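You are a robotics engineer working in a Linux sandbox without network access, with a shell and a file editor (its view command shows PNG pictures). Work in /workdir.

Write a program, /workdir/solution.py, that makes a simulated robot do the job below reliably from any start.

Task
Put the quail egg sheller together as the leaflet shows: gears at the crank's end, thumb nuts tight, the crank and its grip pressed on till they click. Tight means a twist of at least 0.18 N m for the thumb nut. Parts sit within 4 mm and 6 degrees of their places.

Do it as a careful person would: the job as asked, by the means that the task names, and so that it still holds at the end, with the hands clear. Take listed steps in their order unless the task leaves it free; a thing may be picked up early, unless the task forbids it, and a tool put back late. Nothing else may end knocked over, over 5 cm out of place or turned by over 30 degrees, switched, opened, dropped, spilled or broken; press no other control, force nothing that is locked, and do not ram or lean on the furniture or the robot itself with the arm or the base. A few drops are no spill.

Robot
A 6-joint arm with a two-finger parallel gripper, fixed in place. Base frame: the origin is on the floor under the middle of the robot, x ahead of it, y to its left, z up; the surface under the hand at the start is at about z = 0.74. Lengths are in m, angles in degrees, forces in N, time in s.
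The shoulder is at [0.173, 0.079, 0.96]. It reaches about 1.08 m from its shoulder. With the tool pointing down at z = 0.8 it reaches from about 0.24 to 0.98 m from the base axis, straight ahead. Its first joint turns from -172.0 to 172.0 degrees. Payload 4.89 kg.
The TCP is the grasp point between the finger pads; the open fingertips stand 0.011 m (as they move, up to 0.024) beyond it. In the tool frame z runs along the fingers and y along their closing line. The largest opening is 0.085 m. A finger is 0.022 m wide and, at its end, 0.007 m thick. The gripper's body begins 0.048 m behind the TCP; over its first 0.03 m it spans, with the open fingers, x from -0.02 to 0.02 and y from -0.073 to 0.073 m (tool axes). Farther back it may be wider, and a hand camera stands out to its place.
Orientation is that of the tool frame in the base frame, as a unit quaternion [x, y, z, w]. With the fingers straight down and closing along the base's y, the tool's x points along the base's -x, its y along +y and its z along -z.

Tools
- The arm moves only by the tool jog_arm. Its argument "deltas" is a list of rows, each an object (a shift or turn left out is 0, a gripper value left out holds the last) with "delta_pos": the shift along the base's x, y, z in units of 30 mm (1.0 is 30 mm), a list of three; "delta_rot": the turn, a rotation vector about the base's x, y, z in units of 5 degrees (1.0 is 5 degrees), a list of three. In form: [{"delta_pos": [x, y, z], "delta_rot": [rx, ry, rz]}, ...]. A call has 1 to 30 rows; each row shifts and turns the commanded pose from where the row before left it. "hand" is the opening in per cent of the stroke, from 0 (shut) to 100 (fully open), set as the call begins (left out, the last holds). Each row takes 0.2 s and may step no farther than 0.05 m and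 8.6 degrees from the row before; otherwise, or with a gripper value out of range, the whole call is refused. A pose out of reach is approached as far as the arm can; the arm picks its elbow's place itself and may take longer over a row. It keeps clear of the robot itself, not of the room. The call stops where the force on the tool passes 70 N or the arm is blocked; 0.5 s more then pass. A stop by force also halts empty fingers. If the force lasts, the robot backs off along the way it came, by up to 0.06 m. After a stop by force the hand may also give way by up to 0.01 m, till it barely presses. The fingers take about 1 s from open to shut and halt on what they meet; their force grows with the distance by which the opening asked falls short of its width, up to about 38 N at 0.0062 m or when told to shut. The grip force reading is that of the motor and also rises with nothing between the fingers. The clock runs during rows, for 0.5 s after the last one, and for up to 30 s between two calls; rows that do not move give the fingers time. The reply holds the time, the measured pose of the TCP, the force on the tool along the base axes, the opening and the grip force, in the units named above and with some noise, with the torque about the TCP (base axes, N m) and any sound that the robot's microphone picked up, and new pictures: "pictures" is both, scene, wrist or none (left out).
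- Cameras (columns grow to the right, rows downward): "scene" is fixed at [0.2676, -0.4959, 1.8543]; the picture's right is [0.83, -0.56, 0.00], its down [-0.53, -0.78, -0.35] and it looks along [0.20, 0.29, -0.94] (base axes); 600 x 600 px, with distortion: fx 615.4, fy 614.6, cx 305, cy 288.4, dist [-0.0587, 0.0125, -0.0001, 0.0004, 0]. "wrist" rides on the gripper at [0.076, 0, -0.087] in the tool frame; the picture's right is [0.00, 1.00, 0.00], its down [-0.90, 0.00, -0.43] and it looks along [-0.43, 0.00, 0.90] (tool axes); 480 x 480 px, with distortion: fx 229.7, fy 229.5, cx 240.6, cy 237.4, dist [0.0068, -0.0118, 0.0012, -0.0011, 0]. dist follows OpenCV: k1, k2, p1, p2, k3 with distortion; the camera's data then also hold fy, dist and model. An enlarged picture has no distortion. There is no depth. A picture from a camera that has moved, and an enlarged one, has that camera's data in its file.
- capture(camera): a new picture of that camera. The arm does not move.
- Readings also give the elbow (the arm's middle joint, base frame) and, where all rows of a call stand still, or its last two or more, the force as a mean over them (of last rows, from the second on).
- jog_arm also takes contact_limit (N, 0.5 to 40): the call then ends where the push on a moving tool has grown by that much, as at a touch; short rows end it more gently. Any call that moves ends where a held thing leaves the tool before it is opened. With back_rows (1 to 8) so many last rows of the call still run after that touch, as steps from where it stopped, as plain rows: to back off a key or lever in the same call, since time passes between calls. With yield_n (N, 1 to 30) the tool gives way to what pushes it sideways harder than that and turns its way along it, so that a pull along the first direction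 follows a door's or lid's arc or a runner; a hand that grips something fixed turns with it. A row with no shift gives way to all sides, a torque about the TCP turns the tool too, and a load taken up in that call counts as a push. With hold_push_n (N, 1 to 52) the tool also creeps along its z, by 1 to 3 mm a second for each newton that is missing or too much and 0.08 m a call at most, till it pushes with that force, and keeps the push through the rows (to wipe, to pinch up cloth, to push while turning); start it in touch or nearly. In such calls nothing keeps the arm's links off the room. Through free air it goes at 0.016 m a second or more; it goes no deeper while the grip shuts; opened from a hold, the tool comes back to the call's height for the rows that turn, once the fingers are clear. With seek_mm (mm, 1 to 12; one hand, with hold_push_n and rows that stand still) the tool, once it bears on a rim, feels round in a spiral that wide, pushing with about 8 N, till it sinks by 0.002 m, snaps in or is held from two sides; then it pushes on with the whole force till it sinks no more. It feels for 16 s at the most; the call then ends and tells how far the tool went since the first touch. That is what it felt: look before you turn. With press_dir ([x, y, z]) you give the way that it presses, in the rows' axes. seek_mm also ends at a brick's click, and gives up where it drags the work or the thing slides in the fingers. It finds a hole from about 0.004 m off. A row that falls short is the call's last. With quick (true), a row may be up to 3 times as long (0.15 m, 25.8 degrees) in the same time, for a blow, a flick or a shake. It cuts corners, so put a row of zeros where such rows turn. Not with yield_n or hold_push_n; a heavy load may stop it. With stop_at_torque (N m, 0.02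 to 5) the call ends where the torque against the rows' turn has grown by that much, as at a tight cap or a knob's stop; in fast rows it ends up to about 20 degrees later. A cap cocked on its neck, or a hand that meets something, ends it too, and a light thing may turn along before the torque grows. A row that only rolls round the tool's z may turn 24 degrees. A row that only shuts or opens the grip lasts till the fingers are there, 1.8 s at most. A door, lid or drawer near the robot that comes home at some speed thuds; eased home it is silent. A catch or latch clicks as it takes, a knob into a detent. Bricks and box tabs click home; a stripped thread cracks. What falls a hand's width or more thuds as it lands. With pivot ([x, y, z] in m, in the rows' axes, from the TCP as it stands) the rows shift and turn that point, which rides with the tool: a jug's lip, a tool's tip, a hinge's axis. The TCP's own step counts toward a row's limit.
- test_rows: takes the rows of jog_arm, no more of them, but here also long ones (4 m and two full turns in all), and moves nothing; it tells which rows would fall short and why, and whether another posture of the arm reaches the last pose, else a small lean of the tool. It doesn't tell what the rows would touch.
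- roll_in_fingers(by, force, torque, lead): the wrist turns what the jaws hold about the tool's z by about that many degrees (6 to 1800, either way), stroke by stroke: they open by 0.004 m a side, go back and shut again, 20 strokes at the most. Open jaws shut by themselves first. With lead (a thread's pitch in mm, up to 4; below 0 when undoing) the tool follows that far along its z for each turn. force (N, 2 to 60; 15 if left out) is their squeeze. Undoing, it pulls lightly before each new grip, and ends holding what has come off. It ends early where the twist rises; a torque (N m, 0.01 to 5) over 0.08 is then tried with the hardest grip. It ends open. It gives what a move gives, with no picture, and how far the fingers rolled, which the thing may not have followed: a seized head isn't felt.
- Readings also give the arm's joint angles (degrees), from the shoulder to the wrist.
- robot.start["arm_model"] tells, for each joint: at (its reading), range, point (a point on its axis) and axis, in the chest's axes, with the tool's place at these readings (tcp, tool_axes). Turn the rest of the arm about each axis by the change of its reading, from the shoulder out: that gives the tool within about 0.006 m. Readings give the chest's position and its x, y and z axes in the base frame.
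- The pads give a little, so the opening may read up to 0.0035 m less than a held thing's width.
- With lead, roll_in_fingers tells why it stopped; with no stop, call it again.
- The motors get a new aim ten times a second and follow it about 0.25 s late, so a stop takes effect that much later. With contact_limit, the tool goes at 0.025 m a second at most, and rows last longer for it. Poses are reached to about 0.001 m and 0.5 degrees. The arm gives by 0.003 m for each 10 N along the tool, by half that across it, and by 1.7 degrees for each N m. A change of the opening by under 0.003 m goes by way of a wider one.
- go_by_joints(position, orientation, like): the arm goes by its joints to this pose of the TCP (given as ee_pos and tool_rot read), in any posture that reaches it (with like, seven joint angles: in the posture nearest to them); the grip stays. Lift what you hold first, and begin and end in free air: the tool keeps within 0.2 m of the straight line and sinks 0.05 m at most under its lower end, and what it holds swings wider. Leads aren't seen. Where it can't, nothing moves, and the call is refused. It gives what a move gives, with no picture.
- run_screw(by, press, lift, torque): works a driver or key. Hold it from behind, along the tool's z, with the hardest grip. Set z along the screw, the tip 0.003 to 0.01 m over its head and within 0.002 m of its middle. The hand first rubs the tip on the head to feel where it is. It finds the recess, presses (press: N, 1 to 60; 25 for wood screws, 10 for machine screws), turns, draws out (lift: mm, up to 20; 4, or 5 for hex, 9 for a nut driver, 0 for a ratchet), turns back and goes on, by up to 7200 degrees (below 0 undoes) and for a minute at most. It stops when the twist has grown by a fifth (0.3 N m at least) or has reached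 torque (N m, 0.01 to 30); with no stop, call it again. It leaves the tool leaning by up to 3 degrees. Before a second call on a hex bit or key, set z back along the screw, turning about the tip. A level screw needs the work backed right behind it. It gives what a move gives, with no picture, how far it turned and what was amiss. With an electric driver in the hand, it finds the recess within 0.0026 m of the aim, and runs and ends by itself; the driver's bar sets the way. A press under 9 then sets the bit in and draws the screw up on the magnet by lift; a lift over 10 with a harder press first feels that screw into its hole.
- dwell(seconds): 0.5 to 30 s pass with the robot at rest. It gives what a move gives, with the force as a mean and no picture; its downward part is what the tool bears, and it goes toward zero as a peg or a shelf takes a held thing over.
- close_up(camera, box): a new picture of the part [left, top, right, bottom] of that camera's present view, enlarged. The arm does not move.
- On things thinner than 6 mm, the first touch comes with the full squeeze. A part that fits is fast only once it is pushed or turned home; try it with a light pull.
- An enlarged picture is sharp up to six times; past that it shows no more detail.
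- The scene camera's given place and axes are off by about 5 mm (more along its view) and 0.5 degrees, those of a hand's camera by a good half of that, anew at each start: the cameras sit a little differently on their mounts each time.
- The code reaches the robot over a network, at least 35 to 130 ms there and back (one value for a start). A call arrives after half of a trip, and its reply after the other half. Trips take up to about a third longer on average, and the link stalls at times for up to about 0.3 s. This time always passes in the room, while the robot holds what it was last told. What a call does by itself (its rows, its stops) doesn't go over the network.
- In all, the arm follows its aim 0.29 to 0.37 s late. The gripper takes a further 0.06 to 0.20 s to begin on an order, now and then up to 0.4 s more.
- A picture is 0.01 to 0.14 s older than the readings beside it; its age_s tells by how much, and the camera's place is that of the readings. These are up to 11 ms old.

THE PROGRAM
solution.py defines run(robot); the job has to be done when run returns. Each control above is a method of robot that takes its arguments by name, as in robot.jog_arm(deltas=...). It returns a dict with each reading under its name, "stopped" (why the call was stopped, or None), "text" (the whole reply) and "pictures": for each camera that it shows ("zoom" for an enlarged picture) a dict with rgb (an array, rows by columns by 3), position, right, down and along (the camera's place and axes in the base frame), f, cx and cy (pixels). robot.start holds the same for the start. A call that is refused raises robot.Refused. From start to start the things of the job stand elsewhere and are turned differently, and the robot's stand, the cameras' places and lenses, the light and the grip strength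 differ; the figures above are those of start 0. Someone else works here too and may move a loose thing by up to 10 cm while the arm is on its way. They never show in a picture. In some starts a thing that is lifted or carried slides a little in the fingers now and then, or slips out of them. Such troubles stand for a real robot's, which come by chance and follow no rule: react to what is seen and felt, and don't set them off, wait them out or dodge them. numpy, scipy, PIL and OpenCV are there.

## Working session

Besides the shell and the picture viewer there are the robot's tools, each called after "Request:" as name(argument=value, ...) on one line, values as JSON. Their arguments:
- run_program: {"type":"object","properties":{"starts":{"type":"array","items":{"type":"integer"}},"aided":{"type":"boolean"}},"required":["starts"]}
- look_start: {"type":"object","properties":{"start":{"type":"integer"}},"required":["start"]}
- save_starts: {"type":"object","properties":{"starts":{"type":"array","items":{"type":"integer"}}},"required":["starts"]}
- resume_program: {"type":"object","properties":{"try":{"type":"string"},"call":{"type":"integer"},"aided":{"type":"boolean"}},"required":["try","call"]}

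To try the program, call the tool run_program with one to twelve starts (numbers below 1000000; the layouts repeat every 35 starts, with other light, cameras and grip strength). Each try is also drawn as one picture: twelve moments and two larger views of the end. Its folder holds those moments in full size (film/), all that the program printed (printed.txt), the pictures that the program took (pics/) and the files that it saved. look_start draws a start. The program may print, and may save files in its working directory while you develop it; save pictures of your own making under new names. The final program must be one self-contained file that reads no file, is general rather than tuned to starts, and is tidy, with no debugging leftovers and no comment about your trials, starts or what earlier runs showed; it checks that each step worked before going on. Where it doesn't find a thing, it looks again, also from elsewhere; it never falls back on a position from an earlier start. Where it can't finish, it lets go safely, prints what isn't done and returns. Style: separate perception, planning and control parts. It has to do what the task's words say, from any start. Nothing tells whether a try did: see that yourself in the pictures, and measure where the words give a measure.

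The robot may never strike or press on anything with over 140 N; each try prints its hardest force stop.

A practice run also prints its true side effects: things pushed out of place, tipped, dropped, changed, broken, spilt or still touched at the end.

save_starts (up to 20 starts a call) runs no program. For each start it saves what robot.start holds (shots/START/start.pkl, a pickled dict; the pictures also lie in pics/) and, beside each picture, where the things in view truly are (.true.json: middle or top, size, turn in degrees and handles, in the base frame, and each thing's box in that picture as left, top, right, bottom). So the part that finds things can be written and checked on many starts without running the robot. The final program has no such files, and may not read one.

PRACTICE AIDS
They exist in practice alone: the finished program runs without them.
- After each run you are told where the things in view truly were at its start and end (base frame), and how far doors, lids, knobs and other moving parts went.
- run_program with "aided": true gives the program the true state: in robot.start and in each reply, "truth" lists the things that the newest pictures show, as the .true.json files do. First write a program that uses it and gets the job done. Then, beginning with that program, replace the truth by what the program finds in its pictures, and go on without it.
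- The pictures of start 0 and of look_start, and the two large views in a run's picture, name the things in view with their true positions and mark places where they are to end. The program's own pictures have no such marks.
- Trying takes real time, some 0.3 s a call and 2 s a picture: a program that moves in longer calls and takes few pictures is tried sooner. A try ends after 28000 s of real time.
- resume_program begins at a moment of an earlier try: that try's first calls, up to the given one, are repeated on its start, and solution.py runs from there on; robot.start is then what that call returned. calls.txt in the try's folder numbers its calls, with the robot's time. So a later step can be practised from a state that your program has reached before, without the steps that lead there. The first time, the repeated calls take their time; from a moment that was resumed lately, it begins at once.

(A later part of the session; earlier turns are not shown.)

```bash
cd /workdir && cat src/b_tkinds.py && cat src/g_grasp.py
```

```text
@dataclass(eq=False)
class Kind:
    """A sort of thing: how it looks, how it can lie and which turns leave it the same."""
    name: str
    paint: dict                 # the least share of it that shows in each colour
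    ups: tuple = (Z,)           # its own directions that can point up at rest, the usual one first
    axis: np.ndarray = None     # it is round about this axis
    flips: tuple = ()           # half a turn about each of these leaves it the same
    count: int = 1
    heights: tuple = (0, BOARD)     # of its lowest point over the table, as a rule
    yaws: tuple = (0, 360)      # the range of its heading
    topples: tuple = ()         # tilts (rotation vectors) from which it falls back the right way up
    bears: bool = False         # other things lie on it
    holder: str = None          # the thing that can hold it upright
    holds: tuple = ()           # its poses there
    props: tuple = ()           # and those of them in which it can be stood up again after a fall
    shape: Shape = None

    def __post_init__(self):
        self.shape = self.shape or SHAPES[self.name]

    @property
    def long(self):
        return self.shape.radius > 50

    @property
    def thin(self):
        return np.ptp(self.shape.corners, axis=0).min() < 5

    @property
    def level(self):
        """Whether it always stands flat on the table."""
        return len(self.heights) == 1

    def likes(self, step=360):
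        """The turns that leave it the same, in such steps where it is round."""
        if self.axis is not None:
            return [turn(self.axis * angle) for angle in range(0, 360, step)]
        return [np.eye(4)] + [turn(flip * 180, self.shape.centre) for flip in self.flips]

    def nearest_like(self, pose, other):
        """Of the poses that look the same as this one, the one least turned from the other."""
        if self.axis is None:
            return min((pose @ like for like in self.likes()), key=lambda like: turned(like, other))
        like = swing(other[:3, :3] @ self.axis, pose[:3, :3] @ self.axis) @ other
        like[:3, 3] = pose[:3, 3]
        return like

    def apart(self, pose, other):
        """How far, and by what angle, two poses of it are apart."""
        centre = self.shape.centre
        return length(apply(pose, centre) - apply(other, centre)), turned(self.nearest_like(pose, other), other)


def on_end(*leans):
    """A pane's poses on the rack where it stands on a short edge between a clip and the back wall."""
    return tuple(shift(x, 132.1 - lean / 4.5, BOARD + 0.3) @ turn(X * -lean) @ turn(Y * -90) @ shift(82.9, 0, -40)
                 for lean in leans for x in CLIPS)


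KINDS = {kind.name: kind for kind in [
    Kind("frame", {"pale": 0.5}, heights=(0,)),
    Kind("leaflet", {"pale": 0.4}, heights=(0,), yaws=(-130, -50)),
    Kind("rack", {"wood": 0.4}, heights=(0,), bears=True),
    Kind("board", {"wood": 0.4}, heights=(0,), bears=True),
    Kind("cover", {"red": 0.8}, (Z, unit([-0.15, 0, -1]))),
    Kind("pane", {"teal": 0.3}, (Y,), flips=(X, Y, Z), count=2, holder="rack",
         holds=(shift(4, 87, BOARD), shift(4, 119, BOARD), *on_end(12, 16)), props=on_end(8)),
    Kind("roller", {"orange": 0.7}, axis=X, heights=(0, BOARD, 20), count=2),
    Kind("spiral", {"pale": 0.5, "pink": 0.07}, axis=X, heights=(-2.5, 5, 15)),
    Kind("pan", {"grey": 0.6}, (Z, -Z), flips=(Z,), topples=(Y * 62,)),
    Kind("catcher", {"blue": 0.8}, (Z, unit([1, 0, 0.11]), -Z), axis=Z),
    Kind("stopper", {"red": 0.8}, (Z, unit([-0.61, 0, -0.79]), -Z), axis=Z, topples=(Y * 50,)),
    Kind("hopper", {"pale": 0.5}, (Z, X, -Z), axis=Z),
    Kind("shaft", {"grey": 0.2}, (X,), axis=Z, holder="board", holds=(shift(*SOCKET, BOARD),)),
    Kind("crank", {"dark": 0.7}, (Z, unit([-0.12, 1, 0]), unit([-0.12, -1, 0]), unit([0.2, 0, -1])),
         topples=(X * 38, X * -38)),
    Kind("nut", {"dark": 0.6}, (Z, X, -Z), axis=Z, count=2),
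    Kind("grip", {"red": 0.8}, (Z, X, -Z), axis=Z),
]}


@dataclass(eq=False)
class Thing:
    kind: Kind
    pose: np.ndarray
    quality: float = 0.0        # how well the pictures bore it out when it was last seen

    @property
    def centre(self):
        return apply(self.pose, self.kind.shape.centre)

    @property
    def points(self):
        return apply(self.pose, self.kind.shape.points)

    @property
    def triangles(self):
        return apply(self.pose, self.kind.shape.triangles)


@dataclass(eq=False)
class Grasp:
    """A way to hold a part: the tool's pose in the part's own frame, and the width between the pads."""
    pose: np.ndarray
    width: float
    cost: float = 0.0
    fitting: bool = True        # the part can be fitted when it is held so

    @property
    def by_edges(self):
        """Whether it spans a flat-lying pane, which the fingertips must reach right down to the ground for."""
        return self.width > FULL_GAP - 10


def pinches(centre, width, depths, cost=0.0, closing=Y, approach=-Z, pitches=(0,), asides=(0,), fitting=True):
    """Grasps across a point, with the fingertips so deep beyond it and pitched about the closing line."""
    level = from_axes(np.cross(closing, approach), approach, centre)
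    return [Grasp(level @ turn(Y * pitch) @ shift(aside, 0, depth - fingertip(width)) @ turn(Z * half), width,
                  cost + 0.4 * (depths[0] - depth) + 0.2 * abs(aside), fitting)
            for depth, pitch, aside, half in itertools.product(depths, pitches, asides, (0, 180))]


def turning_pinches(centre, width, depths, closing=Y):
    """Slanted grasps, by which a part can be laid on another side."""
    pitches = [side * pitch for pitch in (30, 45, 60, 90, 120, 135, 150) for side in (1, -1)] + [180]
    return pinches(centre, width, depths, 2.0, closing, pitches=pitches, asides=(0, 4, -4), fitting=False)


def roller_pinches(middle, width):
    return [grasp for x in (0, -16, 16, -34, 34)
            for grasp in pinches((middle + x, 0, 0), width, (5, 3.5), abs(x) / 10)
            + pinches((middle + x, 0, 0), width, (2.2,), 5 + abs(x) / 10)]


def edge_pinches():
    """Grasps across a fallen pane: slanted ones to stand it on end by, and upright ones to move it by."""
    ways = [(0, (25, 40, 55), 4), (22, (25, 40, 55), 10), (0, (0,), 4), (35, (0,), 6), (-60, (0,), 7), (60, (0,), 7)]
    return [grasp for x, pitches, cost in ways
            for grasp in pinches((x, 0, 40.1), 80, (4, -0.5), cost, -Z, Y, pitches, (11,), False)]


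SLANTS = (15, -15, 30, -30)
GRASPS = {
    "catcher": (pinches((0, 0, 36), 55, (12, 8)) + pinches((0, 0, 36), 55, (10,), 2, pitches=SLANTS)
                + pinches((0, 25, 32), 3.4, (7,), 5, unit([0, 1, -0.125]), unit([0, -0.125, -1]))
                + turning_pinches((0, 0, 32), 54, (10, 5, 0))),
    "pan": (pinches((0, 0, 10), 58, (4, 1)) + pinches((0, 28, 10), 2, (4, 1), 2)
            + turning_pinches((0, 0, 9), 58, (4, 0))),
    "roller": roller_pinches(4, 22),
    "spiral": roller_pinches(9, 19),
    "pane": pinches((0, 0, 74), 3, (7, 5, 3)) + pinches((0, 0, 74), 3, (7, 4), 4, pitches=(45, 32)) + edge_pinches(),
    "cover": pinches((-24, 4, 15), 16, (7.5, 4)) + pinches((-24, 4, 15), 16, (3,), 3, pitches=SLANTS),
    "nut": pinches((0, 0, 11), 27.4, (5.5, 3)) + turning_pinches((0, 0, 10), 27.4, (5, 2, 0)),
    "shaft": (pinches((0, 0, 100), 14, (9,))
              + pinches((0, 0, 100), 14, (5, 2, 0), 3, pitches=(*SLANTS, 45, -45, 60, -60), asides=(0, 4, -4))
              + turning_pinches((0, 0, 86), 14, (5, 2)) + turning_pinches((0, 0, 33), 14, (4,))),
    "hopper": (pinches((0, 0, 28), 54, (6, 0)) + pinches((0, 0, 28), 54, (6,), 2, pitches=SLANTS)
               + pinches((0, 25.2, 35), 3.6, (6,), 5) + turning_pinches((0, 0, 23), 54, (8, 3))),
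    "crank": (pinches((0, 0, 9), 21.6, (6, 3)) + turning_pinches((0, 0, 8), 21.6, (4, 1))
              + turning_pinches((16.5, 0, 7), 54.6, (3, 0, -2), X)),
    "stopper": (pinches((0, 0, 18), 15.7, (5, 3)) + pinches((0, 0, 19), 15.7, (4, 2), 2, pitches=SLANTS)
                + turning_pinches((0, 0, 8.7), 53.7, (6, 2))),
    "grip": pinches((0, 0, 15), 17.9, (7, 2)) + turning_pinches((0, 0, 13), 17.9, (5, 2, 0)),
}


@functools.lru_cache(maxsize=None)
def grasps_of(kind, fitting):
    """The grasps, the best first, in which the hand keeps clear of the part and, if asked, can fit it."""
    return [grasp for grasp in sorted(GRASPS[kind.name], key=lambda grasp: grasp.cost) if grasp.fitting >= fitting
            and hand_clearance(grasp.pose, min(grasp.width + 6, FULL_GAP), kind.shape.points) >= 0.5]


@dataclass
class Reach:
    """A grasp at one pose of its part, how far the fingers can open there, and how far above it they must stay."""
    grasp: Grasp
    pose: np.ndarray
    opening: float
    rise: float = 0.0
    cost: float = 0.0

    @property
    def tool(self):
        return self.pose @ self.grasp.pose


@dataclass
class Step:
    """One part's way into the sheller."""
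    name: str
    kind: str
    base: str                   # the step whose part it sits on
    place: np.ndarray           # its pose on that part
    gates: tuple                # heights over the seat at which it enters something, the highest first
    guided: float = 2.5         # the height from which it can go nowhere but to its seat
    finish: str = None          # "screw" or "click"

    def seat(self, world):
        return world.seated[self.base].pose @ self.place


def leaflet_steps(far):
    """The steps in the leaflet's order; of a pair, the part on the frame's far side (y = ±1) comes first."""
    def pair(kind, place, *rest):
        return [Step(f"{which} {kind}", kind, "frame", shift(side * place[0], side * place[1], place[2]), *rest)
                for which, side in (("first", far), ("second", -far))]

    return [Step("catcher", "catcher", "frame", shift(*RING, FLOOR), (7,)),
            Step("pan", "pan", "frame", shift(z=FLOOR), (WALL_TOP - FLOOR, 4.5)),
            *pair("roller", (0, ROLLER_Y, ROLLER_Z), (59, 50, 14), 8),
            Step("spiral", "spiral", "frame", shift(0, SPIRAL_Y, SPIRAL_Z), (38, 30, 24), 10),
            *pair("pane", (0, PANE_Y, FLOOR), (WALL_TOP - FLOOR,), 45),
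            Step("cover", "cover", "frame", shift(z=WALL_TOP), (STUD_TOP - WALL_TOP,), 10),
            *pair("nut", (*STUD, COVER_TOP), (STUD_TOP - COVER_TOP, 7), 9, "screw"),
            Step("shaft", "shaft", "frame", shift(*BUSH, FLOOR), (COVER_TOP - FLOOR, 64, 16.5, 10.5), 12),
            Step("hopper", "hopper", "cover", shift(*MOUTH, -2.3), (7.3,)),
            Step("crank", "crank", "shaft", shift(z=108), (12,), 14, "click"),
            Step("stopper", "stopper", "hopper", shift(z=34.3), (7.5,)),
            Step("grip", "grip", "crank", shift(CRANK_ARM, 0, 8.5), (16.5,), 18.5, "click")]


class Site:
    """Some poses of a thing (each with a cost) at which the hand may take it up or let it go."""

    def __init__(self, planner, thing, poses, taking, rises=(0,)):
        self.kinematics, self.table, self.poses, self.rises = planner.kinematics, planner.world.table, poses, rises
        self.slacks, self.least = ((9, 5, 3), 1.0) if taking else ((6, 3, 1.8), 0.4)
        centre, others = poses[0][0][:3, 3], planner.world.without(thing)
        x, y = np.mgrid[-160:160:4, -160:160:4].reshape(2, -1) + centre[:2, None]
        points = np.concatenate([np.column_stack([x, y, np.full(x.size, self.table)])]
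                                + [other.points for other in others])
        self.all_round = cKDTree(points[::8])
        points = points[length(points - centre) < 230]
        self.obstacles = points[points[:, 2] > ground(points, others, self.table) - 1]

    def best(self, grasp):
        """The best reach for a grasp that the hand has room for and the arm gets to, or None."""
        options, best = [], None
        for pose, cost in self.poses:
            tool = pose @ grasp.pose
            lean = angle_between(tool[:3, 2], -Z)
            if lean < 63:
                cost += (lean / 35) ** 2 + abs(lean_and_yaw(tool)[1] - heading(tool[:3, 3])) / 250
                options += [(cost + 0.4 * rise, pose, rise) for rise in self.rises]
        for cost, pose, rise in sorted(options, key=lambda option: option[0]):
            if best and best.cost < cost + 1.5:
                break
            cramp, opening = self._opening(shift(z=rise) @ pose @ grasp.pose, grasp.width)
            if cost + cramp < (best.cost if best else np.inf) and self._within_reach(pose @ grasp.pose):
                best = Reach(grasp, pose, opening, rise, cost + cramp)
        return best

    def _opening(self, tool, width):
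        """How cramped the hand is at a pose, and how far it had best open there."""
        options, ups = [(np.inf, width)], (0, 25, 50, 80) if angle_between(tool[:3, 2], -Z) > 12 else (0,)
        way = [shift(z=up) @ tool @ shift(z=-back) for up in ups for back in (0, 20, STAND_OFF)]
        for slack in self.slacks if hand_clearance(tool, width, self.obstacles) >= self.least else ():
            opening = min(width + 2 * slack, FULL_GAP)
            room = min(hand_clearance(pose, opening, self.obstacles) for pose in way)
            if room >= self.least:
                options.append((6 / (room + 0.5) + 6 / slack, opening))
            if room > 4:
                break
        return min(options)

    def _within_reach(self, tool):
        joints, beyond = self.kinematics.posture(tool), (shift(z=90) @ tool, tool @ shift(z=-STAND_OFF))
        if joints is None or any(self.kinematics.posture(pose) is None for pose in beyond):
            return False
        wrist = self.kinematics.wrist(joints)
        return min(self.all_round.query(wrist)[0].min(), wrist[:, 2].min() - self.table) > WRIST_RADIUS + 8


class Planner:
    """Chooses grasps, places to lay things down and places to look from."""

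    def __init__(self, kinematics, world, eye):
        self.kinematics, self.world, self.eye = kinematics, world, eye

    def terrain(self, margin=15, floor=35):
        return Terrain(self.world.without(), self.world.table + floor, margin)

    def start_site(self, thing, pose):
        return Site(self, thing, [(pose @ like, 0.0) for like in thing.kind.likes(15)], True)

    def transfer(self, thing, goal, fitting, spoilt=()):
        """The best pair of reaches that takes a thing to a site, or None; spoilt grasps are the last choice."""
        start, best, lowest = self.start_site(thing, thing.pose), None, np.inf
        for grasp in grasps_of(thing.kind, fitting):
            cost = grasp.cost + 3 * spoilt.count(grasp) ** 2
            take = cost + 3 <= lowest and start.best(grasp)
            leave = take and goal.best(grasp)
            if leave and cost + take.cost + leave.cost < lowest:
                best, lowest = (take, leave), cost + take.cost + leave.cost
        return best

    def seat_site(self, thing, step, near=None):
        """A part's seat as a site; if a pose is given, the part is best turned as it is there."""
        poses = [step.seat(self.world) @ like for like in thing.kind.likes(10 if thing.kind.long else 15)]
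        rises = [rise for rise in (0, 3, 6, 9) if rise < step.guided and not (rise and step.finish)]
        return Site(self, thing, [(pose, 0.0 if near is None else turned(pose, near) / 10) for pose in poses],
                    False, rises)

    def to_seat(self, thing, step, spoilt=()):
        return self.transfer(thing, self.seat_site(thing, step), True, spoilt)

    def prop_sites(self, thing):
        """The sites at which a thing's holder can prop it up."""
        for holder, prop in itertools.product(self.world.all(thing.kind.holder), thing.kind.props):
            yield Site(self, thing, [(holder.pose @ prop @ like, 0.0) for like in thing.kind.likes()], False)

    def open_sites(self, thing):
        """Sites in the open for a thing, the right way up first, and best turned otherwise than it is now."""
        kind, place = thing.kind, self.free_place(thing)
        ups = [*kind.ups] + [-up for up in kind.ups if kind.thin] + [turn(tilt)[:3, 2] for tilt in kind.topples]
        terrain = Terrain(self.world.without(thing), self.world.table, 5)
        for up in sorted(ups, key=lambda up: angle_between(up, kind.ups[0])):
            stance = Stance(kind.shape, swing(up, Z)).pose
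            poses = [shift(*place) @ turn(Z * yaw) @ stance for yaw in range(0, 360, 30)]
            yield Site(self, thing, [(pose, 3.0 * (kind.apart(pose, thing.pose)[1] < 70)
                                      - terrain.headroom(apply(pose, kind.shape.points))) for pose in poses], False)

    def to_free_place(self, thing, spoilt=(), step=None):
        """Reaches that lay a thing down elsewhere, as nearly the right way up as one move can."""
        seat = step and self.seat_site(thing, step)
        onward = [grasp for grasp in grasps_of(thing.kind, True) if seat and seat.best(grasp)]
        for site in itertools.chain(self.prop_sites(thing), self.open_sites(thing)):
            if self.transfer(thing, site, False):
                site.poses = [(pose, cost + 20 * (not any(map(self.start_site(thing, pose).best, onward))))
                              for pose, cost in site.poses]
                return self.transfer(thing, site, False, spoilt)
        return None

    def free_place(self, thing):
        """A point on level ground near a thing and in easy reach, with room all round it."""
        world, others = self.world, self.world.without(thing)
        x, y = np.mgrid[250:900:5, -850:450:5]
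        points = np.column_stack([x.ravel(), y.ravel(), np.zeros(x.size)])
        points[:, 2] = ground(points, others, world.table)
        area = ((work_area(others) - (250, -850)) / 5)[..., ::-1].astype(int)
        inside = cv2.fillConvexPoly(np.zeros(x.shape, np.uint8), area, 1)
        heights = points[:, 2].reshape(x.shape)
        even = (inside > 0) & (ndimage.maximum_filter(heights, 5) == ndimage.minimum_filter(heights, 5))
        bare = Terrain(others, world.table, 0).under(points).reshape(x.shape) < world.table + BOARD + 2
        level_room, free_room = (5 * ndimage.distance_transform_edt(mask).ravel() - thing.kind.shape.radius
                                 for mask in (even, bare))
        stretch = np.maximum(np.abs(length(points[:, :2] - self.kinematics.points[0, :2]) - 600) - 130, 0)
        merit = (3 * np.minimum(level_room, 25) + np.minimum(free_room, 90) + 5 * np.minimum(free_room, 0)
                 - 0.05 * length(points - thing.centre) - stretch)
        return points[np.where((even & bare).ravel(), merit, -np.inf).argmax()]

    def shown(self, tool, screens, points, others):
        """The share of the points that the camera would see; the screens ride with the tool."""
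        return self.eye.camera(tool, [apply(tool, screen) for screen in screens]).shows(points, others).mean()

    def viewpoints(self, thing, yaw, farther=0):
        """Three tool poses from which the empty hand's camera sees a thing from different sides."""
        terrain, others = self.terrain(), screens_near(thing, self.world.without())
        level = tool_pose((0, 0, 0), heading(thing.centre) + np.clip(wrapped(yaw - heading(thing.centre)), -100, 100))
        fingers, options = [hand_triangles(FULL_GAP)], []
        for side, slant in itertools.product(range(0, 360, 30), (0.38, 0.15, 0.65)):
            way = unit(slant * towards(side) - Z)
            aimed = swing(level[:3, :3] @ unit([-0.08, 0, 1]), way) @ level
            for distance in np.array([250, 310, 400]) + thing.kind.shape.radius / 2 + farther:
                tool = shift(*thing.centre - distance * way - (aimed @ CAMERA_IN_TOOL)[:3, 3]) @ aimed
                if self.roomy(tool, terrain):
                    merit = self.shown(tool, fingers, thing.points[:60], others) - abs(slant - 0.38) - distance / 2000
                    options.append((merit, way, tool))
                    break
        if len(options) < 3:
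            return [tool for _, _, tool in options]
        merits, ways, tools = map(np.array, zip(*options))
        threes = np.array(list(itertools.combinations(range(len(options)), 3)))
        apart = length(ways[threes] - ways[np.roll(threes, 1, axis=1)]).min(1)
        return list(tools[threes[(merits[threes].sum(1) + 4 * np.minimum(apart, 0.6)).argmax()]])

    def roomy(self, tool, terrain):
        """Whether the arm gets to a pose with its open hand and its wrist well above the terrain."""
        joints = self.kinematics.posture(tool)
        if joints is None:
            return False
        balls = self.kinematics.wrist(joints)[:, None] + WRIST_RADIUS * np.array([X, -X, Y, -Y, -Z])
        return terrain.headroom(np.concatenate([apply(tool, hand_points(FULL_GAP)), *balls])) > 35

    def side_views(self, tool, body, screens, sheller):
        """Two poses, turned like the tool, from which the camera sees the sheller past the held part."""
        terrain, poses = self.terrain(), []
        ahead, aside = unit(tool[:3, 0] * (1, 1, 0)), unit(tool[:3, 1] * (1, 1, 0))
        for side in (1, -1):
            options = []
            for forward, sideways in itertools.product((-110, -55, 0, 55), (50, 110)):
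                pose = shift(*forward * ahead + side * sideways * aside + 30 * Z) @ tool
                pose = shift(z=max(25 - terrain.headroom(apply(pose, body)), 0)) @ pose
                if self.kinematics.posture(pose) is not None:
                    merit = self.shown(pose, screens, sheller.points[:80], ())
                    options.append((merit - length(pose[:3, 3] - tool[:3, 3]) / 1000, pose))
            poses += [pose for _, pose in sorted(options, key=lambda option: -option[0])[:1]]
        return poses
```

```bash
cd /workdir && cat dev/head.py dev/tail.py && cat tmp/ev.sh tmp/pr.sh && ls runs | tail -30 && cat src/f_kin.py
```

```text
import os; os.environ['OPENBLAS_NUM_THREADS']='1'
_MAXT=10; _MAXCLOCK=2400


# ---- development logging ----
import pickle,time,traceback,resource,re,sys
np.set_printoptions(precision=1,suppress=True,linewidth=200); cv2.setNumThreads(1)
_LOG=open('log.txt','w',buffering=1); _S={'clock':0,'call':0,'view':0,'truth':None,'depth':0}
os.makedirs('v',exist_ok=True)
_NAMES={'sheller frame':'frame','rubber roller':'roller','feed spiral':'spiral','shell pan':'pan','side pane':'pane','red sheller cover':'cover','white hopper':'hopper','hopper stopper':'stopper','blue egg catcher':'catcher','worm shaft':'shaft','thumb nut':'nut','crank':'crank','red crank grip':'grip'}
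_STD={'clock','ee_pos','tool_rot','contact_force','torque','finger_gap','gripper_force','joint angles','elbow','chest position','chest axes','mean force',"joints allow a turn about the tool's z of"}
class _Stop(BaseException): pass
def log(*a): _print(f"[{_S['call']} {_S['clock']:.0f}s cpu{time.process_time():.0f}]",*a,file=_LOG)
_print=print
def print(*a,**k):
    log('PRINT',*a)
    e=sys.exc_info()[1]
    if e is not None and not isinstance(e,Trouble): log('BUG',traceback.format_exc())
    if e is not None:
        _S['troubles']=_S.get('troubles',0)+1
        if _S['troubles']>_MAXT: raise _Stop()
def _pp(T): return f'{T[:3,3]} r{rotation_vector(T)}'
def _true(th):
    c=[t for t in _S['truth'] or [] if _NAMES.get(t['name'])==th.kind.name]
    if not c: return ''
    t=min(c,key=lambda t:length(np.array(t['centre'])*1000-th.centre)); return f" true-est {np.array(t['centre'])*1000-th.centre} tilt {t.get('tilt')} yaw {t.get('yaw')}"
def _th(t): return f'{t.kind.name} q{t.quality:.2f} c{t.centre} yaw {heading(t.pose[:3,0]):.1f} up{t.pose[2,:3]*57.3}'+_true(t)
def _short(t): return t.replace("the force on the tool changed by as much as was asked; the commanded pose now lies on the row's line, as far along as the tool got",'TOUCH').replace('stopped in row','row')
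class _Robot:
    def __init__(s,r): s.r=r; s.start=r.start; s.Refused=r.Refused
    def __getattr__(s,n):
        def f(**k):
            if _S['clock']>_MAXCLOCK: raise _Stop()
            r=getattr(s.r,n)(**k); _S['call']+=1; _S['clock']=r.get('clock',_S['clock'])
            if r.get('truth'): _S['truth']=r['truth']
            if n!='close_up':
                o={a:(round(b,2) if isinstance(b,float) else b) for a,b in k.items() if a!='deltas'}; d=np.sum([x.get('delta_pos',[0,0,0]) for x in k['deltas']],0)*30 if 'deltas' in k else ''
                extra=[l for l in r['text'].split('\n') if l.split(':')[0] not in _STD]
                log('  .',n[:4],len(k.get('deltas',())),d,o or '','->',np.array(r['ee_pos'])*1000,'F',np.array(r.get('mean force',r['contact_force'])),'T',r['torque'],f"gap {r['finger_gap']*1000:.1f} j{r['joint angles'][-1]}",_short(' | '.join(extra) or r['stopped'] or '')[:600])
            elif r.get('heard'): log('  . heard:',r['heard'])
            return r
        return f
def _wrap(cls,name,after=None,before=None):
    f=getattr(cls,name)
    def g(self,*a,**k):
        if before:
            b=before(self,*a,**k)
            if b: log(name,b)
        r=f(self,*a,**k)
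        if after: log(name,'=>',after(self,r,*a,**k))
        return r
    setattr(cls,name,g)
def _dump(w): return dict(table=w.table,things=[(t.kind.name,t.pose,t.quality,next((n for n,x in w.seated.items() if x is t),None),t is w.held) for t in w.things])
def _saveview(self,v,*a):
    _S['view']+=1; h=_S.get('hand')
    pickle.dump(dict(rgb=cv2.imencode('.jpg',v.rgb[:,:,::-1],[1,95,cv2.IMWRITE_JPEG_SAMPLING_FACTOR,cv2.IMWRITE_JPEG_SAMPLING_FACTOR_444])[1],reported=v.reported,f=v.f,middle=v.middle,screens=[s.astype('f4') for s in v.screens],mount=v.mount.offset,truth=_S['truth'],world=h and _dump(h.world),tool=h and h.arm.pose,hold=h and h.hold,gap=h and h.arm.gap,joints=h and h.arm.joints,call=_S['call']),open(f"v/{_S['view']}.pkl",'wb')); return f"view {_S['view']}"
_wrap(Eye,'take',_saveview)
_wrap(Hand,'__init__',lambda s,r,*a:_S.update(hand=s))
_wrap(Scout,'calibrate',lambda s,r,f,v:f'{r} {_th(f)} table {s.world.table:.1f} mount {_pp(s.hand.eye.mount.offset)}')
_wrap(Scout,'take_stock',lambda s,r,*a:'; '.join(f'{t.kind.name} {t.quality:.2f} {t.centre.round().astype(int)}' for t in s.world.things))
_wrap(Scout,'study',lambda s,r,t,*a,**k:f'{bool(r)} {_th(t)}')
_ex=examine
def examine(views,t,k,table,reach=20,*a):
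    r=_ex(views,t,k,table,reach,*a)
    if reach>20 or r.quality<SURE: log('examine',reach,_th(r))
    return r
_wrap(Scout,'track_sheller',lambda s,r,*a:f'moved {r and round(r,1)} {_th(s.world.frame)}')
def _ah(s,r,*a):
    h=s.world.held; k=h.kind; new=k.nearest_like(s.hold,_S['hold'])
    return f"{k.name} q{h.quality:.2f} change {apply(new,k.shape.centre)-apply(_S['hold'],k.shape.centre)} r{rotation_vector(new@inverse(_S['hold']))}"+_true(h)
_wrap(Hand,'look_at_held',_ah,lambda s:_S.update(hold=s.hold.copy()))
def _re(x): return f'{x.tool[:3,3]} lean{lean_and_yaw(x.tool)[0][:2]} yaw {lean_and_yaw(x.tool)[1]:.0f} open {x.opening:.0f} rise {x.rise} cost {x.cost:.1f}'
def _pair(s,r,*a,**k): return r and f'width {r[0].grasp.width} gcost {r[0].grasp.cost:.1f} '+' -> '.join(map(_re,r))
_wrap(Planner,'to_seat',_pair); _wrap(Planner,'to_free_place',_pair)
_wrap(Fitter,'do',None,lambda s,st:'======== '+st.name)
_wrap(Fitter,'inspect',None,lambda s,st:'======== inspect')
_wrap(Scout,'line_up',lambda s,r,st,*a:f"{r} seat change {_pp(inverse(_S['seat'])@st.seat(s.world))}",lambda s,st,*a:_S.update(seat=st.seat(s.world)))
_wrap(Hand,'lower',lambda s,r,tool,*a:f"{r} {s.world.held.kind.name} calls {_S['call']-_S['c0']} off {s.arm.pose[:3,3]-tool[:3,3]}",lambda s,tool,*a:_S.update(c0=_S['call']) or f'to {tool[:3,3]} {a}')
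_wrap(Hand,'put_down',None,lambda s,r:_re(r))
_wrap(Fitter,'sits',lambda s,r,st,t,*a:f'{r} {st.name} q{t.quality:.2f} off {_pp(inverse(st.seat(s.world))@t.pose)}'+_true(t))
_run=run
def run(robot):
    t=time.time()
    try: _run(_Robot(robot))
    except _Stop: log('PRINT dev stop')
    except Exception: log('BUG',traceback.format_exc())
    log(f'END cpu {time.process_time():.0f} wall {time.time()-t:.0f} MB {resource.getrusage(0).ru_maxrss//1000}')
#!/bin/bash
# ev.sh run from to [width]: events only, with view numbers
awk -v a="$2" -v b="$3" '$0~a{f=1} f{print} f&&$0~b&&!($0~a){exit}' /workdir/runs/$1/log.txt | grep -v "\]   \. \|line_up\|lower to\|track_sheller => moved 0" | sed -e 's/^\[[0-9]* \([0-9]*\)s cpu[0-9]*\]/\1s/; s/  */ /g; s/\[ /[/g; s/ \]/]/g; s/ => / /' | awk '/take view/{v=$NF; next} {print "v"v, $0}' | cut -c1-${4:-150}
#!/bin/bash
for d in /workdir/runs/$1_*; do echo "${d##*start}: $(grep 'PRINT\|END\|BUG' $d/log.txt | sed -e 's/^\[[0-9]* \([0-9]*\)s cpu[0-9]*\] /\1 /; s/PRINT //' | cut -c1-${2:-70} | awk '{k=$0; sub(/^[0-9]+ /,"",k); if(k==p){printf "+"} else {printf " | %s",$0}; p=k}')"; done
017_start29
017_start30
017_start31
017_start32
017_start33
017_start8
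018_start113
018_start124
018_start127
018_start129
018_start131
018_start132
018_start133
018_start134
018_start135
018_start136
018_start137
018_start138
019_start138
019_start140
019_start141
019_start142
019_start143
019_start147
019_start155
019_start160
019_start162
019_start165
019_start168
019_start174


# ==================================================================================================
# Planning: the arm's reach, clearance, paths and grasps
# ==================================================================================================

DOWN = from_axes(-X, -Z, np.zeros(3))
WRIST_RADIUS, STAND_RADIUS = 60.0, 165.0
STAND_OFF = 42.0                # from so far back the hand comes straight on to a part


def tool_pose(position, yaw, pitch=0.0):
    """The tool pointing down, pitched towards its camera's side and then turned about the vertical."""
    return shift(*position) @ turn(Z * yaw) @ turn(Y * pitch) @ DOWN


def lean_and_yaw(pose):
    """Splits a tool pose's turn into a lean (a rotation vector) and a turn about the vertical."""
    lean = swing(-Z, pose[:3, 2])
    return rotation_vector(lean), heading(-(inverse(lean) @ pose)[:3, 0])


class Kinematics:
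    """The arm's joints, from the model that the robot gives of itself."""

    def __init__(self, start):
        model = start["arm_model"]
        chest = from_axes(start["chest axes"][0], start["chest axes"][2],
                          np.array(start["chest position"]) * 1000)
        self.moving = np.flatnonzero(length(np.array(model["axis"])) > 0.5)
        self.axes = unit(np.array(model["axis"])[self.moving] @ chest[:3, :3].T)
        self.points = apply(chest, np.array(model["point"])[self.moving] * 1000)
        self.zero = np.array(model["at"])[self.moving]
        self.limits = np.array(model["range"])[self.moving]
        self.tool = chest @ from_axes(model["tool_axes"][0], model["tool_axes"][2],
                                      np.array(model["tcp"]) * 1000)

    def forward(self, joints):
        """The tool's pose, and each joint's place and axis."""
        chain, points, axes = np.eye(4), [], []
        for axis, point, angle in zip(self.axes, self.points, joints - self.zero):
            points.append(apply(chain, point))
            axes.append(chain[:3, :3] @ axis)
            chain = chain @ turn(axis * angle, point)
        return chain @ self.tool, np.array(points), np.array(axes)

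    def solve(self, goal, joints):
        """The joint angles for a pose, in the posture of the given ones; None if out of reach."""
        for _ in range(30):
            pose, points, axes = self.forward(joints)
            error = np.r_[(goal[:3, 3] - pose[:3, 3]) / 300,
                          cv2.Rodrigues(goal[:3, :3] @ pose[:3, :3].T)[0][:, 0]]
            if length(error) < 3e-3:
                return joints
            jacobian = np.column_stack([np.cross(axes, pose[:3, 3] - points) / 300, axes]).T
            step = np.linalg.solve(jacobian.T @ jacobian + 1e-4 * np.eye(6), jacobian.T @ error)
            joints = joints + np.degrees(step) / max(1.0, np.abs(step).max() / 0.5)
        return None

    def posture(self, goal):
        """The joint angles for a pose, elbow up, well within their ranges and clear of the robot, or None."""
        swung = heading(goal[:3, 3] - self.points[0]) - heading(self.tool[:3, 3] - self.points[0])
        spun = lean_and_yaw(goal)[1] - lean_and_yaw(self.tool)[1]
        joints = self.solve(goal, self.zero + [swung, 0, 0, 0, 0, swung - spun])
        if joints is None or self._cramped(joints):
            return None
        joints[-1] = wrapped(joints[-1])
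        room = np.minimum(joints - self.limits[:, 0], self.limits[:, 1] - joints)
        return joints if np.all(room > (8, 8, 4, 8, 8, 14)) and min(joints[[2, 4]]) > 18 else None

    def _cramped(self, joints):
        """Whether the wrist comes near the first joint's axis or, lower down, near the robot's stand."""
        wrist = self.wrist(joints)
        by_axis = length(wrist[:, :2] - self.points[0, :2]) < WRIST_RADIUS + 40
        by_stand = (length(wrist[:, :2]) < WRIST_RADIUS + STAND_RADIUS) & (wrist[:, 2] < self.points[0, 2] + 90)
        return np.any(by_axis | by_stand)

    def wrist(self, joints):
        """Points along the forearm's end and the wrist, each the middle of a ball of WRIST_RADIUS."""
        points = self.forward(joints)[1]
        return np.array([(points[2] + 3 * points[3]) / 4, points[3], points[3:5].mean(0), points[4], points[5]])


@functools.lru_cache(maxsize=None)
def hand_planes(gap):
    """The planes that bound the hand's pieces, as seven rows of coefficients for each piece."""
    pieces = []
    for corners, x0, x1 in hand_pieces(gap):
        corners = np.asarray(corners, float)
        normals = unit(np.roll(corners, -1, axis=0) - corners)[:, ::-1] * (1, -1)
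        planes = [(0, *normal, -normal @ corner) for normal, corner in zip(normals, corners)
                  if abs(corner[0]) > 1e-6 or normal[0] > -0.99]
        pieces.append(np.resize([(-1, 0, 0, x0), (1, 0, 0, -x1), *planes], (7, 4)))
    return np.array(pieces, np.float32)


def hand_clearance(tool, gap, points):
    """How far, up to 15 mm, the hand at a pose and an opening keeps from all these points."""
    x, y, z = apply(inverse(tool), points).T
    near = (np.abs(x - 20) < 95) & (np.abs(y) < 92) & (z < 40)
    folded = np.array([x[near], np.abs(y[near]), z[near], np.ones(near.sum())], np.float32)
    return (hand_planes(round(gap, 1)) @ folded).max(1).min(initial=15.0)


@functools.lru_cache(maxsize=None)
def hand_points(gap):
    """Points along the edges of the hand's pieces."""
    half = np.array([(x, *corner) for corners, x0, x1 in hand_pieces(gap) for corner in corners
                     for x in np.linspace(x0, x1, 2 + int((x1 - x0) / 20))])
    return np.concatenate([half, half * (1, -1, 1)])


class Terrain:
    """The height of whatever stands on the table, widened by a margin."""
    CELL, CORNER, SIZE = 5.0, np.array([-200.0, -1200.0]), 420

    def __init__(self, things, table, margin=15):
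        heights = np.full((self.SIZE, self.SIZE), table)
        for thing in things:
            np.maximum.at(heights, self._cells(thing.points), thing.points[:, 2])
        self.heights = ndimage.maximum_filter(heights, 2 * int(margin / self.CELL) + 1)

    def _cells(self, points):
        return tuple(np.clip((points[:, :2] - self.CORNER) / self.CELL, 0, self.SIZE - 1).astype(int).T)

    def under(self, points):
        return self.heights[self._cells(points)]

    def headroom(self, points):
        return (points[:, 2] - self.under(points)).min()


def straight(start, end, step=45.0):
    """Poses along a line, no farther apart than a step and than a row may turn."""
    count = int(max(length(end[:3, 3] - start[:3, 3]) / step, turned(start, end) / 8)) + 1
    return [blend(start, end, (index + 1) / count) for index in range(count)]


def route(start, goal, spin, body, terrain, headroom):
    """Poses from start to goal that turn by about the spin and keep the body over the terrain."""
    (lean, yaw), (goal_lean, goal_yaw) = lean_and_yaw(start), lean_and_yaw(goal)
    spin = spin + wrapped(goal_yaw - yaw - spin)
    way = goal[:3, 3] - start[:3, 3]
    count = 3 * (int(max(length(way) / 42, (abs(spin) + length(goal_lean - lean)) / 7.5)) + 1)
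    poses = [shift(*start[:3, 3] + share * way) @ turn(lean + share * (goal_lean - lean))
             @ turn(Z * (yaw + share * spin)) @ DOWN for share in np.linspace(0, 1, count + 1)]
    needs = ndimage.maximum_filter1d([pose[2, 3] + headroom - terrain.headroom(apply(pose, body))
                                      for pose in poses], 7)
    arch = np.minimum(np.maximum.accumulate(needs), np.maximum.accumulate(needs[::-1])[::-1])
    stops = [shift(z=max(height - pose[2, 3], 0)) @ pose for pose, height in zip(poses, arch)][::3]
    path = straight(start, stops[0]) + stops[:1] if stops[0][2, 3] > start[2, 3] + 1 else []
    for here, there in zip(stops, stops[1:]):
        path += straight(here, there)
    return path + (stops[-1:] + straight(stops[-1], goal, 25) if stops[-1][2, 3] > goal[2, 3] else [])


def descent(top, bottom, gates, pace, doubt):
    """Heights from top to bottom, a row for each: at the slow pace near the gates, else in long strides."""
    heights = []
    while top > bottom:
        near = any(-doubt - 1 < top - gate < doubt + 4 for gate in gates)
        top = max(top - (pace if near else 4), bottom)
        heights.append(top)
    return heights


def nearest_on(path, point):
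    """The pose along a path that comes nearest to a point."""
    poses = []
    for here, there in zip(path, path[1:]):
        way = there[:3, 3] - here[:3, 3]
        poses.append(blend(here, there, np.clip((point - here[:3, 3]) @ way / (way @ way + 1e-9), 0, 1)))
    return min(poses, key=lambda pose: length(pose[:3, 3] - point))


def next_nudge(pull, tried):
    """The small sideways shift, not yet tried, that lies nearest to where the felt forces point."""
    nudges = [0.9 * (a * X + b * towards(60)) for a, b in itertools.product(range(-3, 4), repeat=2)]
    return min((nudge for nudge in nudges if all(length(nudge - other) > 0.1 for other in tried)),
               key=lambda nudge: length(nudge - pull) + 0.3 * length(nudge))
```

```bash
cd /workdir && awk '/======== grip/{f=1} f{print}' runs/019_start138/log.txt | grep -v "take view" | cut -c1-260 | sed -n 1,70p
```

```text
[478 1236s cpu153] do ======== grip
[479 1240s cpu153]   . jog_ 12 [-261.4 -338.4 -114.2] {'hand': 100.0} -> [ 474.1 -563.2  905. ] F [-0.4 -0.5 -0.9] T [-0.01, -0.02, -0.01] gap 85.3 j-40.7 
[480 1240s cpu153] take => view 155
[481 1242s cpu153]   . jog_ 7 [ -0.6 -96.5 -12.2] {'hand': 100.0} -> [ 474.4 -660.8  893.3] F [-0.1 -0.7  0.8] T [-0.02, -0.04, 0.01] gap 85.3 j-49.7 
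[482 1242s cpu153] take => view 156
[483 1245s cpu153]   . jog_ 6 [-90.9  47.7  41. ] {'hand': 100.0} -> [ 382.4 -614.2  933.2] F [-0.9  0.2 -0.5] T [-0.01, 0.0, -0.03] gap 85.3 j-63.5 
[484 1245s cpu153] take => view 157
[484 1245s cpu155] study => True grip q0.87 c[ 379.6 -593.1  753.5] yaw 0.7 up[ 0.   0.  57.3] true-est [-0.6 -0.9 -0.5] tilt 0 yaw -126.0
[484 1245s cpu156] to_seat => width 17.9 gcost 0.0 [ 379.6 -593.1  772.2] lean[ 0. -0.] yaw 1 open 36 rise 0 cost 1.8 -> [ 583.5 -325.8  903.7] lean[-0.   0.2] yaw -61 open 30 rise 0 cost 1.8
[485 1249s cpu156]   . jog_ 8 [  -3.4   19.5 -118.1] {'hand': 42.24} -> [ 380.8 -592.9  814.1] F [ 0.3 -0.1  0.3] T [-0.01, 0.02, -0.02] gap 36.4 j-73.7 
[486 1249s cpu156] take => view 158
[487 1251s cpu156]   . jog_ 4 [ -0.1  -0.1 -18. ] {'contact_limit': 5} -> [ 380.8 -594.2  796.1] F [0.3 0.3 0.1] T [-0.03, -0.01, 0.02] gap 36.4 j-73.7 
[488 1254s cpu156]   . jog_ 10 [ -0.3   0.3 -24. ] {'contact_limit': 5} -> [ 380.7 -593.9  772.8] F [-0.2  0.1  0.5] T [0.0, -0.03, 0.03] gap 36.4 j-73.7 
[489 1255s cpu156]   . jog_ 1 [0. 0. 0.] {'hand': 0.0} -> [ 380.7 -593.9  772.7] F [ 0.1 -0.2  0.1] T [0.01, 0.0, 0.01] gap 18.2 j-73.7 
[490 1257s cpu156]   . jog_ 5 [ 0.  0. 20.] {'contact_limit': 9} -> [ 379.9 -594.6  793.4] F [ 0.7 -0.7  0. ] T [-0.01, 0.01, 0.0] gap 18.2 j-73.7 
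[491 1261s cpu156]   . jog_ 12 [132.9 291.6 176.3]  -> [ 511.6 -298.5  966.9] F [-0.6  0.1 -0.3] T [0.0, 0.0, 0.0] gap 18.2 j12.6 
[492 1262s cpu156]   . jog_ 3 [0 0 0]  -> [ 511.6 -298.9  966.8] F [ 0.2 -0.2 -0.1] T [-0.02, -0.01, -0.03] gap 18.2 j12.6 
[493 1262s cpu156] take => view 159
[494 1264s cpu156]   . jog_ 4 [88.6 45.5  2.3]  -> [ 599.5 -255.   970.1] F [ 0.3 -0.7 -0.5] T [0.02, 0.01, 0.01] gap 18.2 j22.9 
[495 1264s cpu156] take => view 160
[495 1264s cpu157] track_sheller => moved 0.4 frame q0.62 c[ 617.9 -163.3  800.2] yaw -91.1 up[-0.   0.  57.3] true-est [ 0.1  0.3 -3.2] tilt 0 yaw -91.0
[496 1266s cpu157]   . jog_ 3 [-15.8 -73.4 -22.6]  -> [ 581.2 -329.9  947.9] F [ 0.4  0.6 -0.4] T [-0.03, 0.02, 0.02] gap 18.2 j16.4 
[497 1268s cpu157]   . jog_ 3 [0 0 0]  -> [ 581.2 -329.8  947.9] F [ 0.1 -0.1  0.1] T [-0.01, -0.02, 0.01] gap 18.2 j16.3 
[498 1268s cpu157] take => view 161
[498 1268s cpu159] look_at_held => grip q0.72 change [0.1 0.8 0. ] r[ 0.1 -0.1  0. ] true-est [-1.2 -0.4  0.3] tilt 0 yaw 172.0
[498 1268s cpu159] line_up => True seat change [ 0.1 -0.2 -0.2] r[-0.  -0.1 -0.3]
[498 1268s cpu159] lower to [ 583.4 -327.4  903.9] ((16.5,), 4, 18.5)
[499 1271s cpu159]   . jog_ 4 [2.2 2.4 0. ] {'contact_limit': 6} -> [ 584.4 -327.6  947.9] F [ 0.3  0.1 -0.1] T [0.0, 0.03, -0.01] gap 18.2 j16.5 
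[500 1274s cpu159]   . jog_ 16 [ -0.3   0.1 -39.9] {'contact_limit': 4} -> [ 587.2 -326.2  919.9] F [-0.2  0.3 -0.3] T [-0.03, 0.02, -0.03] gap 18.2 j16.7 row 14: TOUCH
[500 1274s cpu159] lower => True grip calls 2 off [ 3.8  1.2 16. ]
[501 1277s cpu159]   . jog_ 8 [0. 0. 0.] {'hold_push_n': 8} -> [ 588.1 -327.1  919.6] F [-0.5  1.2  7.5] T [0.01, 0.08, 0.0] gap 18.2 j16.8 
[502 1284s cpu159]   . jog_ 8 [0. 0. 0.] {'hold_push_n': 14, 'seek_mm': 3} -> [ 589.8 -327.7  904. ] F [-0.1  0.1  7.8] T [-0.05, 0.03, 0.01] gap 18.2 j16.5 the tool went since the first touch: [0.0017, -0.0006, -0.0154] | heard: snap | row 8: it sank and bear
[503 1285s cpu159]   . jog_ 3 [-0.   0.   2.3]  -> [ 589.7 -327.7  905.6] F [-0.1  0.5 -1.7] T [-0.11, 0.0, 0.01] gap 18.2 j16.5 
[504 1287s cpu159]   . jog_ 1 [0. 0. 0.] {'hand': 35.18} -> [ 589.6 -327.7  906.3] F [-0.3  0.2 -0.5] T [-0.01, 0.01, 0.01] gap 30.0 j16.5 
[505 1288s cpu159]   . jog_ 6 [ 0.1  0.1 30. ] {'contact_limit': 10} -> [ 589.6 -327.8  936.2] F [-0.4  0.  -1.4] T [-0.01, -0.04, 0.02] gap 30.0 j16.5 
[506 1291s cpu160]   . jog_ 7 [ 63.6  -6.5 118.3] {'hand': 100.0} -> [ 654.1 -331.6 1053.7] F [ 0.   0.2 -0.4] T [0.02, 0.0, 0.01] gap 85.2 j28.3 
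[507 1291s cpu160] take => view 162
[508 1293s cpu160]   . jog_ 7 [-90.  -52.2  -0.5] {'hand': 100.0} -> [ 565.3 -386.8 1054.3] F [-0.7 -0.7 -0.5] T [0.0, 0.0, -0.01] gap 85.2 j3.5 
[509 1293s cpu160] take => view 163
[510 1295s cpu160]   . jog_ 6 [ 87.2 -47.3 -36.9] {'hand': 100.0} -> [ 650.4 -432.7 1015.1] F [0.5 0.6 0. ] T [0.01, 0.01, 0.02] gap 85.2 j11.1 
[511 1295s cpu160] take => view 164
[511 1295s cpu160] sits => False grip q0.86 off [-0.8  5.8  0.7] r[ 0.1 -0.2  0. ] true-est [-0.3 -0.7 -0.4] tilt 0 yaw 173.0
[511 1295s cpu160] PRINT grip: it does not sit in its place
[512 1298s cpu161]   . jog_ 5 [ 50.2 124.4  31. ] {'hand': 100.0} -> [ 700.3 -310.7 1044.6] F [-0.2 -0.2  0.3] T [0.0, -0.01, -0.02] gap 85.2 j19.2 
[513 1298s cpu161] take => view 165
[514 1301s cpu161]   . jog_ 6 [-154.   86.   37.] {'hand': 100.0} -> [ 546.5 -220.8 1084.6] F [-0.1 -0.5 -0.3] T [0.01, 0.02, -0.02] gap 85.2 j14.1 
[515 1301s cpu161] take => view 166
[516 1303s cpu161]   . jog_ 7 [156.7  90.4   0.6] {'hand': 100.0} -> [ 702.  -131.9 1081.9] F [ 0.4 -0.2  0.5] T [0.03, -0.01, 0.0] gap 85.2 j46.5 
[517 1303s cpu161] take => view 167
[517 1303s cpu162] track_sheller => moved 0.4 frame q0.65 c[ 617.8 -163.1  800.2] yaw -91.0 up[-0.   0.  57.3] true-est [ 0.2  0.1 -3.2] tilt 0 yaw -91.0
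[518 1306s cpu163]   . jog_ 3 [-10.4 -16.1 -46. ] {'hand': 100.0} -> [ 691.9 -149.2 1037.5] F [ 0.2 -0.5  0.3] T [0.0, -0.01, -0.01] gap 85.2 j46.0 
[519 1306s cpu163] take => view 168
[520 1308s cpu163]   . jog_ 7 [-129.9  -75.3   -1.7] {'hand': 100.0} -> [ 561.4 -222.9 1036.6] F [-0.6  0.3  0.5] T [-0.01, 0.0, 0.0] gap 85.2 j16.9 
[521 1308s cpu163] take => view 169
[522 1311s cpu163]   . jog_ 7 [127.4 -70.6 -36.2] {'hand': 100.0} -> [ 690.3 -293.4 1002.3] F [ 0.   1.5 -0.7] T [-0.02, 0.04, 0.01] gap 85.2 j21.3 
[523 1311s cpu163] take => view 170
[523 1311s cpu164] track_sheller => moved 0.1 frame q0.65 c[ 617.8 -163.2  800.2] yaw -91.0 up[-0.   0.  57.3] true-est [ 0.2  0.2 -3.2] tilt 0 yaw -91.0
[524 1314s cpu165]   . jog_ 4 [-13.2 -92.7  28.2] {'hand': 100.0} -> [ 675.9 -384.5 1031.5] F [-1.2  0.8  0. ] T [0.02, -0.03, -0.05] gap 85.2 j27.0 
[525 1314s cpu165] take => view 171
[526 1316s cpu165]   . jog_ 7 [-83.2 -48.2  -2.1] {'hand': 100.0} -> [ 592.3 -434.4 1028.4] F [-0.2  1.  -0.4] T [0.02, -0.01, 0.0] gap 85.2 j1.4 
[527 1316s cpu165] take => view 172
[528 1318s cpu165]   . jog_ 6 [ -4.  103.1  37.3] {'hand': 100.0} -> [ 589.4 -332.  1065.8] F [-0.3  0.7  0.2] T [0.02, -0.03, 0.0] gap 85.2 j19.1 
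[529 1318s cpu165] take => view 173
[529 1318s cpu168] study => True grip q0.86 c[ 589.2 -325.5  885.7] yaw 77.4 up[-0.3  0.1 57.3] true-est [-0.2 -0.5 -0.7] tilt 0 yaw 173.0
[529 1318s cpu168] to_seat => width 17.9 gcost 0.0 [ 589.2 -325.4  904.4] lean[-0.3  0.1] yaw -58 open 36 rise 0 cost 1.3 -> [ 583.7 -326.   903.4] lean[-0.1  0.2] yaw -61 open 30 rise 0 cost 1.8
[530 1324s cpu168]   . jog_ 6 [  -0.2    6.7 -118.1] {'hand': 42.24} -> [ 589.3 -325.6  945.7] F [0.2 1.  0. ] T [0.01, -0.02, 0.0] gap 35.6 j13.6 
[531 1324s cpu168] take => view 174
[532 1326s cpu168]   . jog_ 4 [  0.    0.  -17.9] {'contact_limit': 5} -> [ 590.2 -326.7  929.1] F [-0.6  0.3  0.7] T [-0.01, -0.02, 0.0] gap 35.6 j13.6 
[533 1328s cpu168]   . jog_ 10 [ -0.3   0.3 -24.2] {'contact_limit': 5} -> [ 590.5 -326.2  905.5] F [-0.5 -0.1  0.5] T [0.03, 0.0, 0.02] gap 35.6 j13.7 
[534 1330s cpu168]   . jog_ 1 [0. 0. 0.] {'hand': 0.0} -> [ 590.5 -326.2  905.5] F [ 0.2  0.2 -0. ] T [-0.01, 0.0, -0.03] gap 18.1 j13.7 
```

```bash
cd /workdir && tmp/pr.sh 019 && grep -n "PRINT" runs/019_start162/log.txt runs/019_start168/log.txt
```

```text
138:  | 1295 grip: it does not sit in its place++ | 1654 grip: it does not go in++++++ | 2332 Stopped: the grip could not be fitted. Not done: grip. | 2332 dev stop | 2332 END cpu 393 wall 4101 MB 316
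140:  | 1260 The sheller is put together. | 1260 END cpu 162 wall 2285 MB 327
141:  | 896 second nut: the nut has been moved | 1428 The sheller is put together. | 1428 END cpu 254 wall 2583 MB 333
142:  | 1323 The sheller is put together. | 1323 END cpu 188 wall 2453 MB 316
143:  | 141 pan: it has slipped out of the fingers | 1318 The sheller is put together. | 1318 END cpu 175 wall 2442 MB 317
147:  | 768 second nut: the fingers did not close on the nut | 1308 The sheller is put together. | 1308 END cpu 185 wall 2479 MB 322
155:  | 1221 The sheller is put together. | 1221 END cpu 168 wall 2305 MB 334
160:  | 1328 The sheller is put together. | 1328 END cpu 204 wall 2470 MB 328
162:  | 143 pan: it has slipped out of the fingers | 576 second pane: it does not go in | 1485 The sheller is put together. | 1485 END cpu 191 wall 2749 MB 328
165:  | 1251 The sheller is put together. | 1251 END cpu 193 wall 2384 MB 331
168:  | 218 pan: it cannot be fitted as it lies in the fingers | 1414 The sheller is put together. | 1414 END cpu 171 wall 2645 MB 329
174:  | 1386 The sheller is put together. | 1386 END cpu 222 wall 2652 MB 333
runs/019_start162/log.txt:83:[67 143s cpu71] PRINT pan: it has slipped out of the fingers
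runs/019_start162/log.txt:388:[316 576s cpu112] PRINT second pane: it does not go in
runs/019_start162/log.txt:821:[656 1485s cpu191] PRINT The sheller is put together.
runs/019_start168/log.txt:131:[107 218s cpu71] PRINT pan: it cannot be fitted as it lies in the fingers
runs/019_start168/log.txt:744:[582 1414s cpu171] PRINT The sheller is put together.
```

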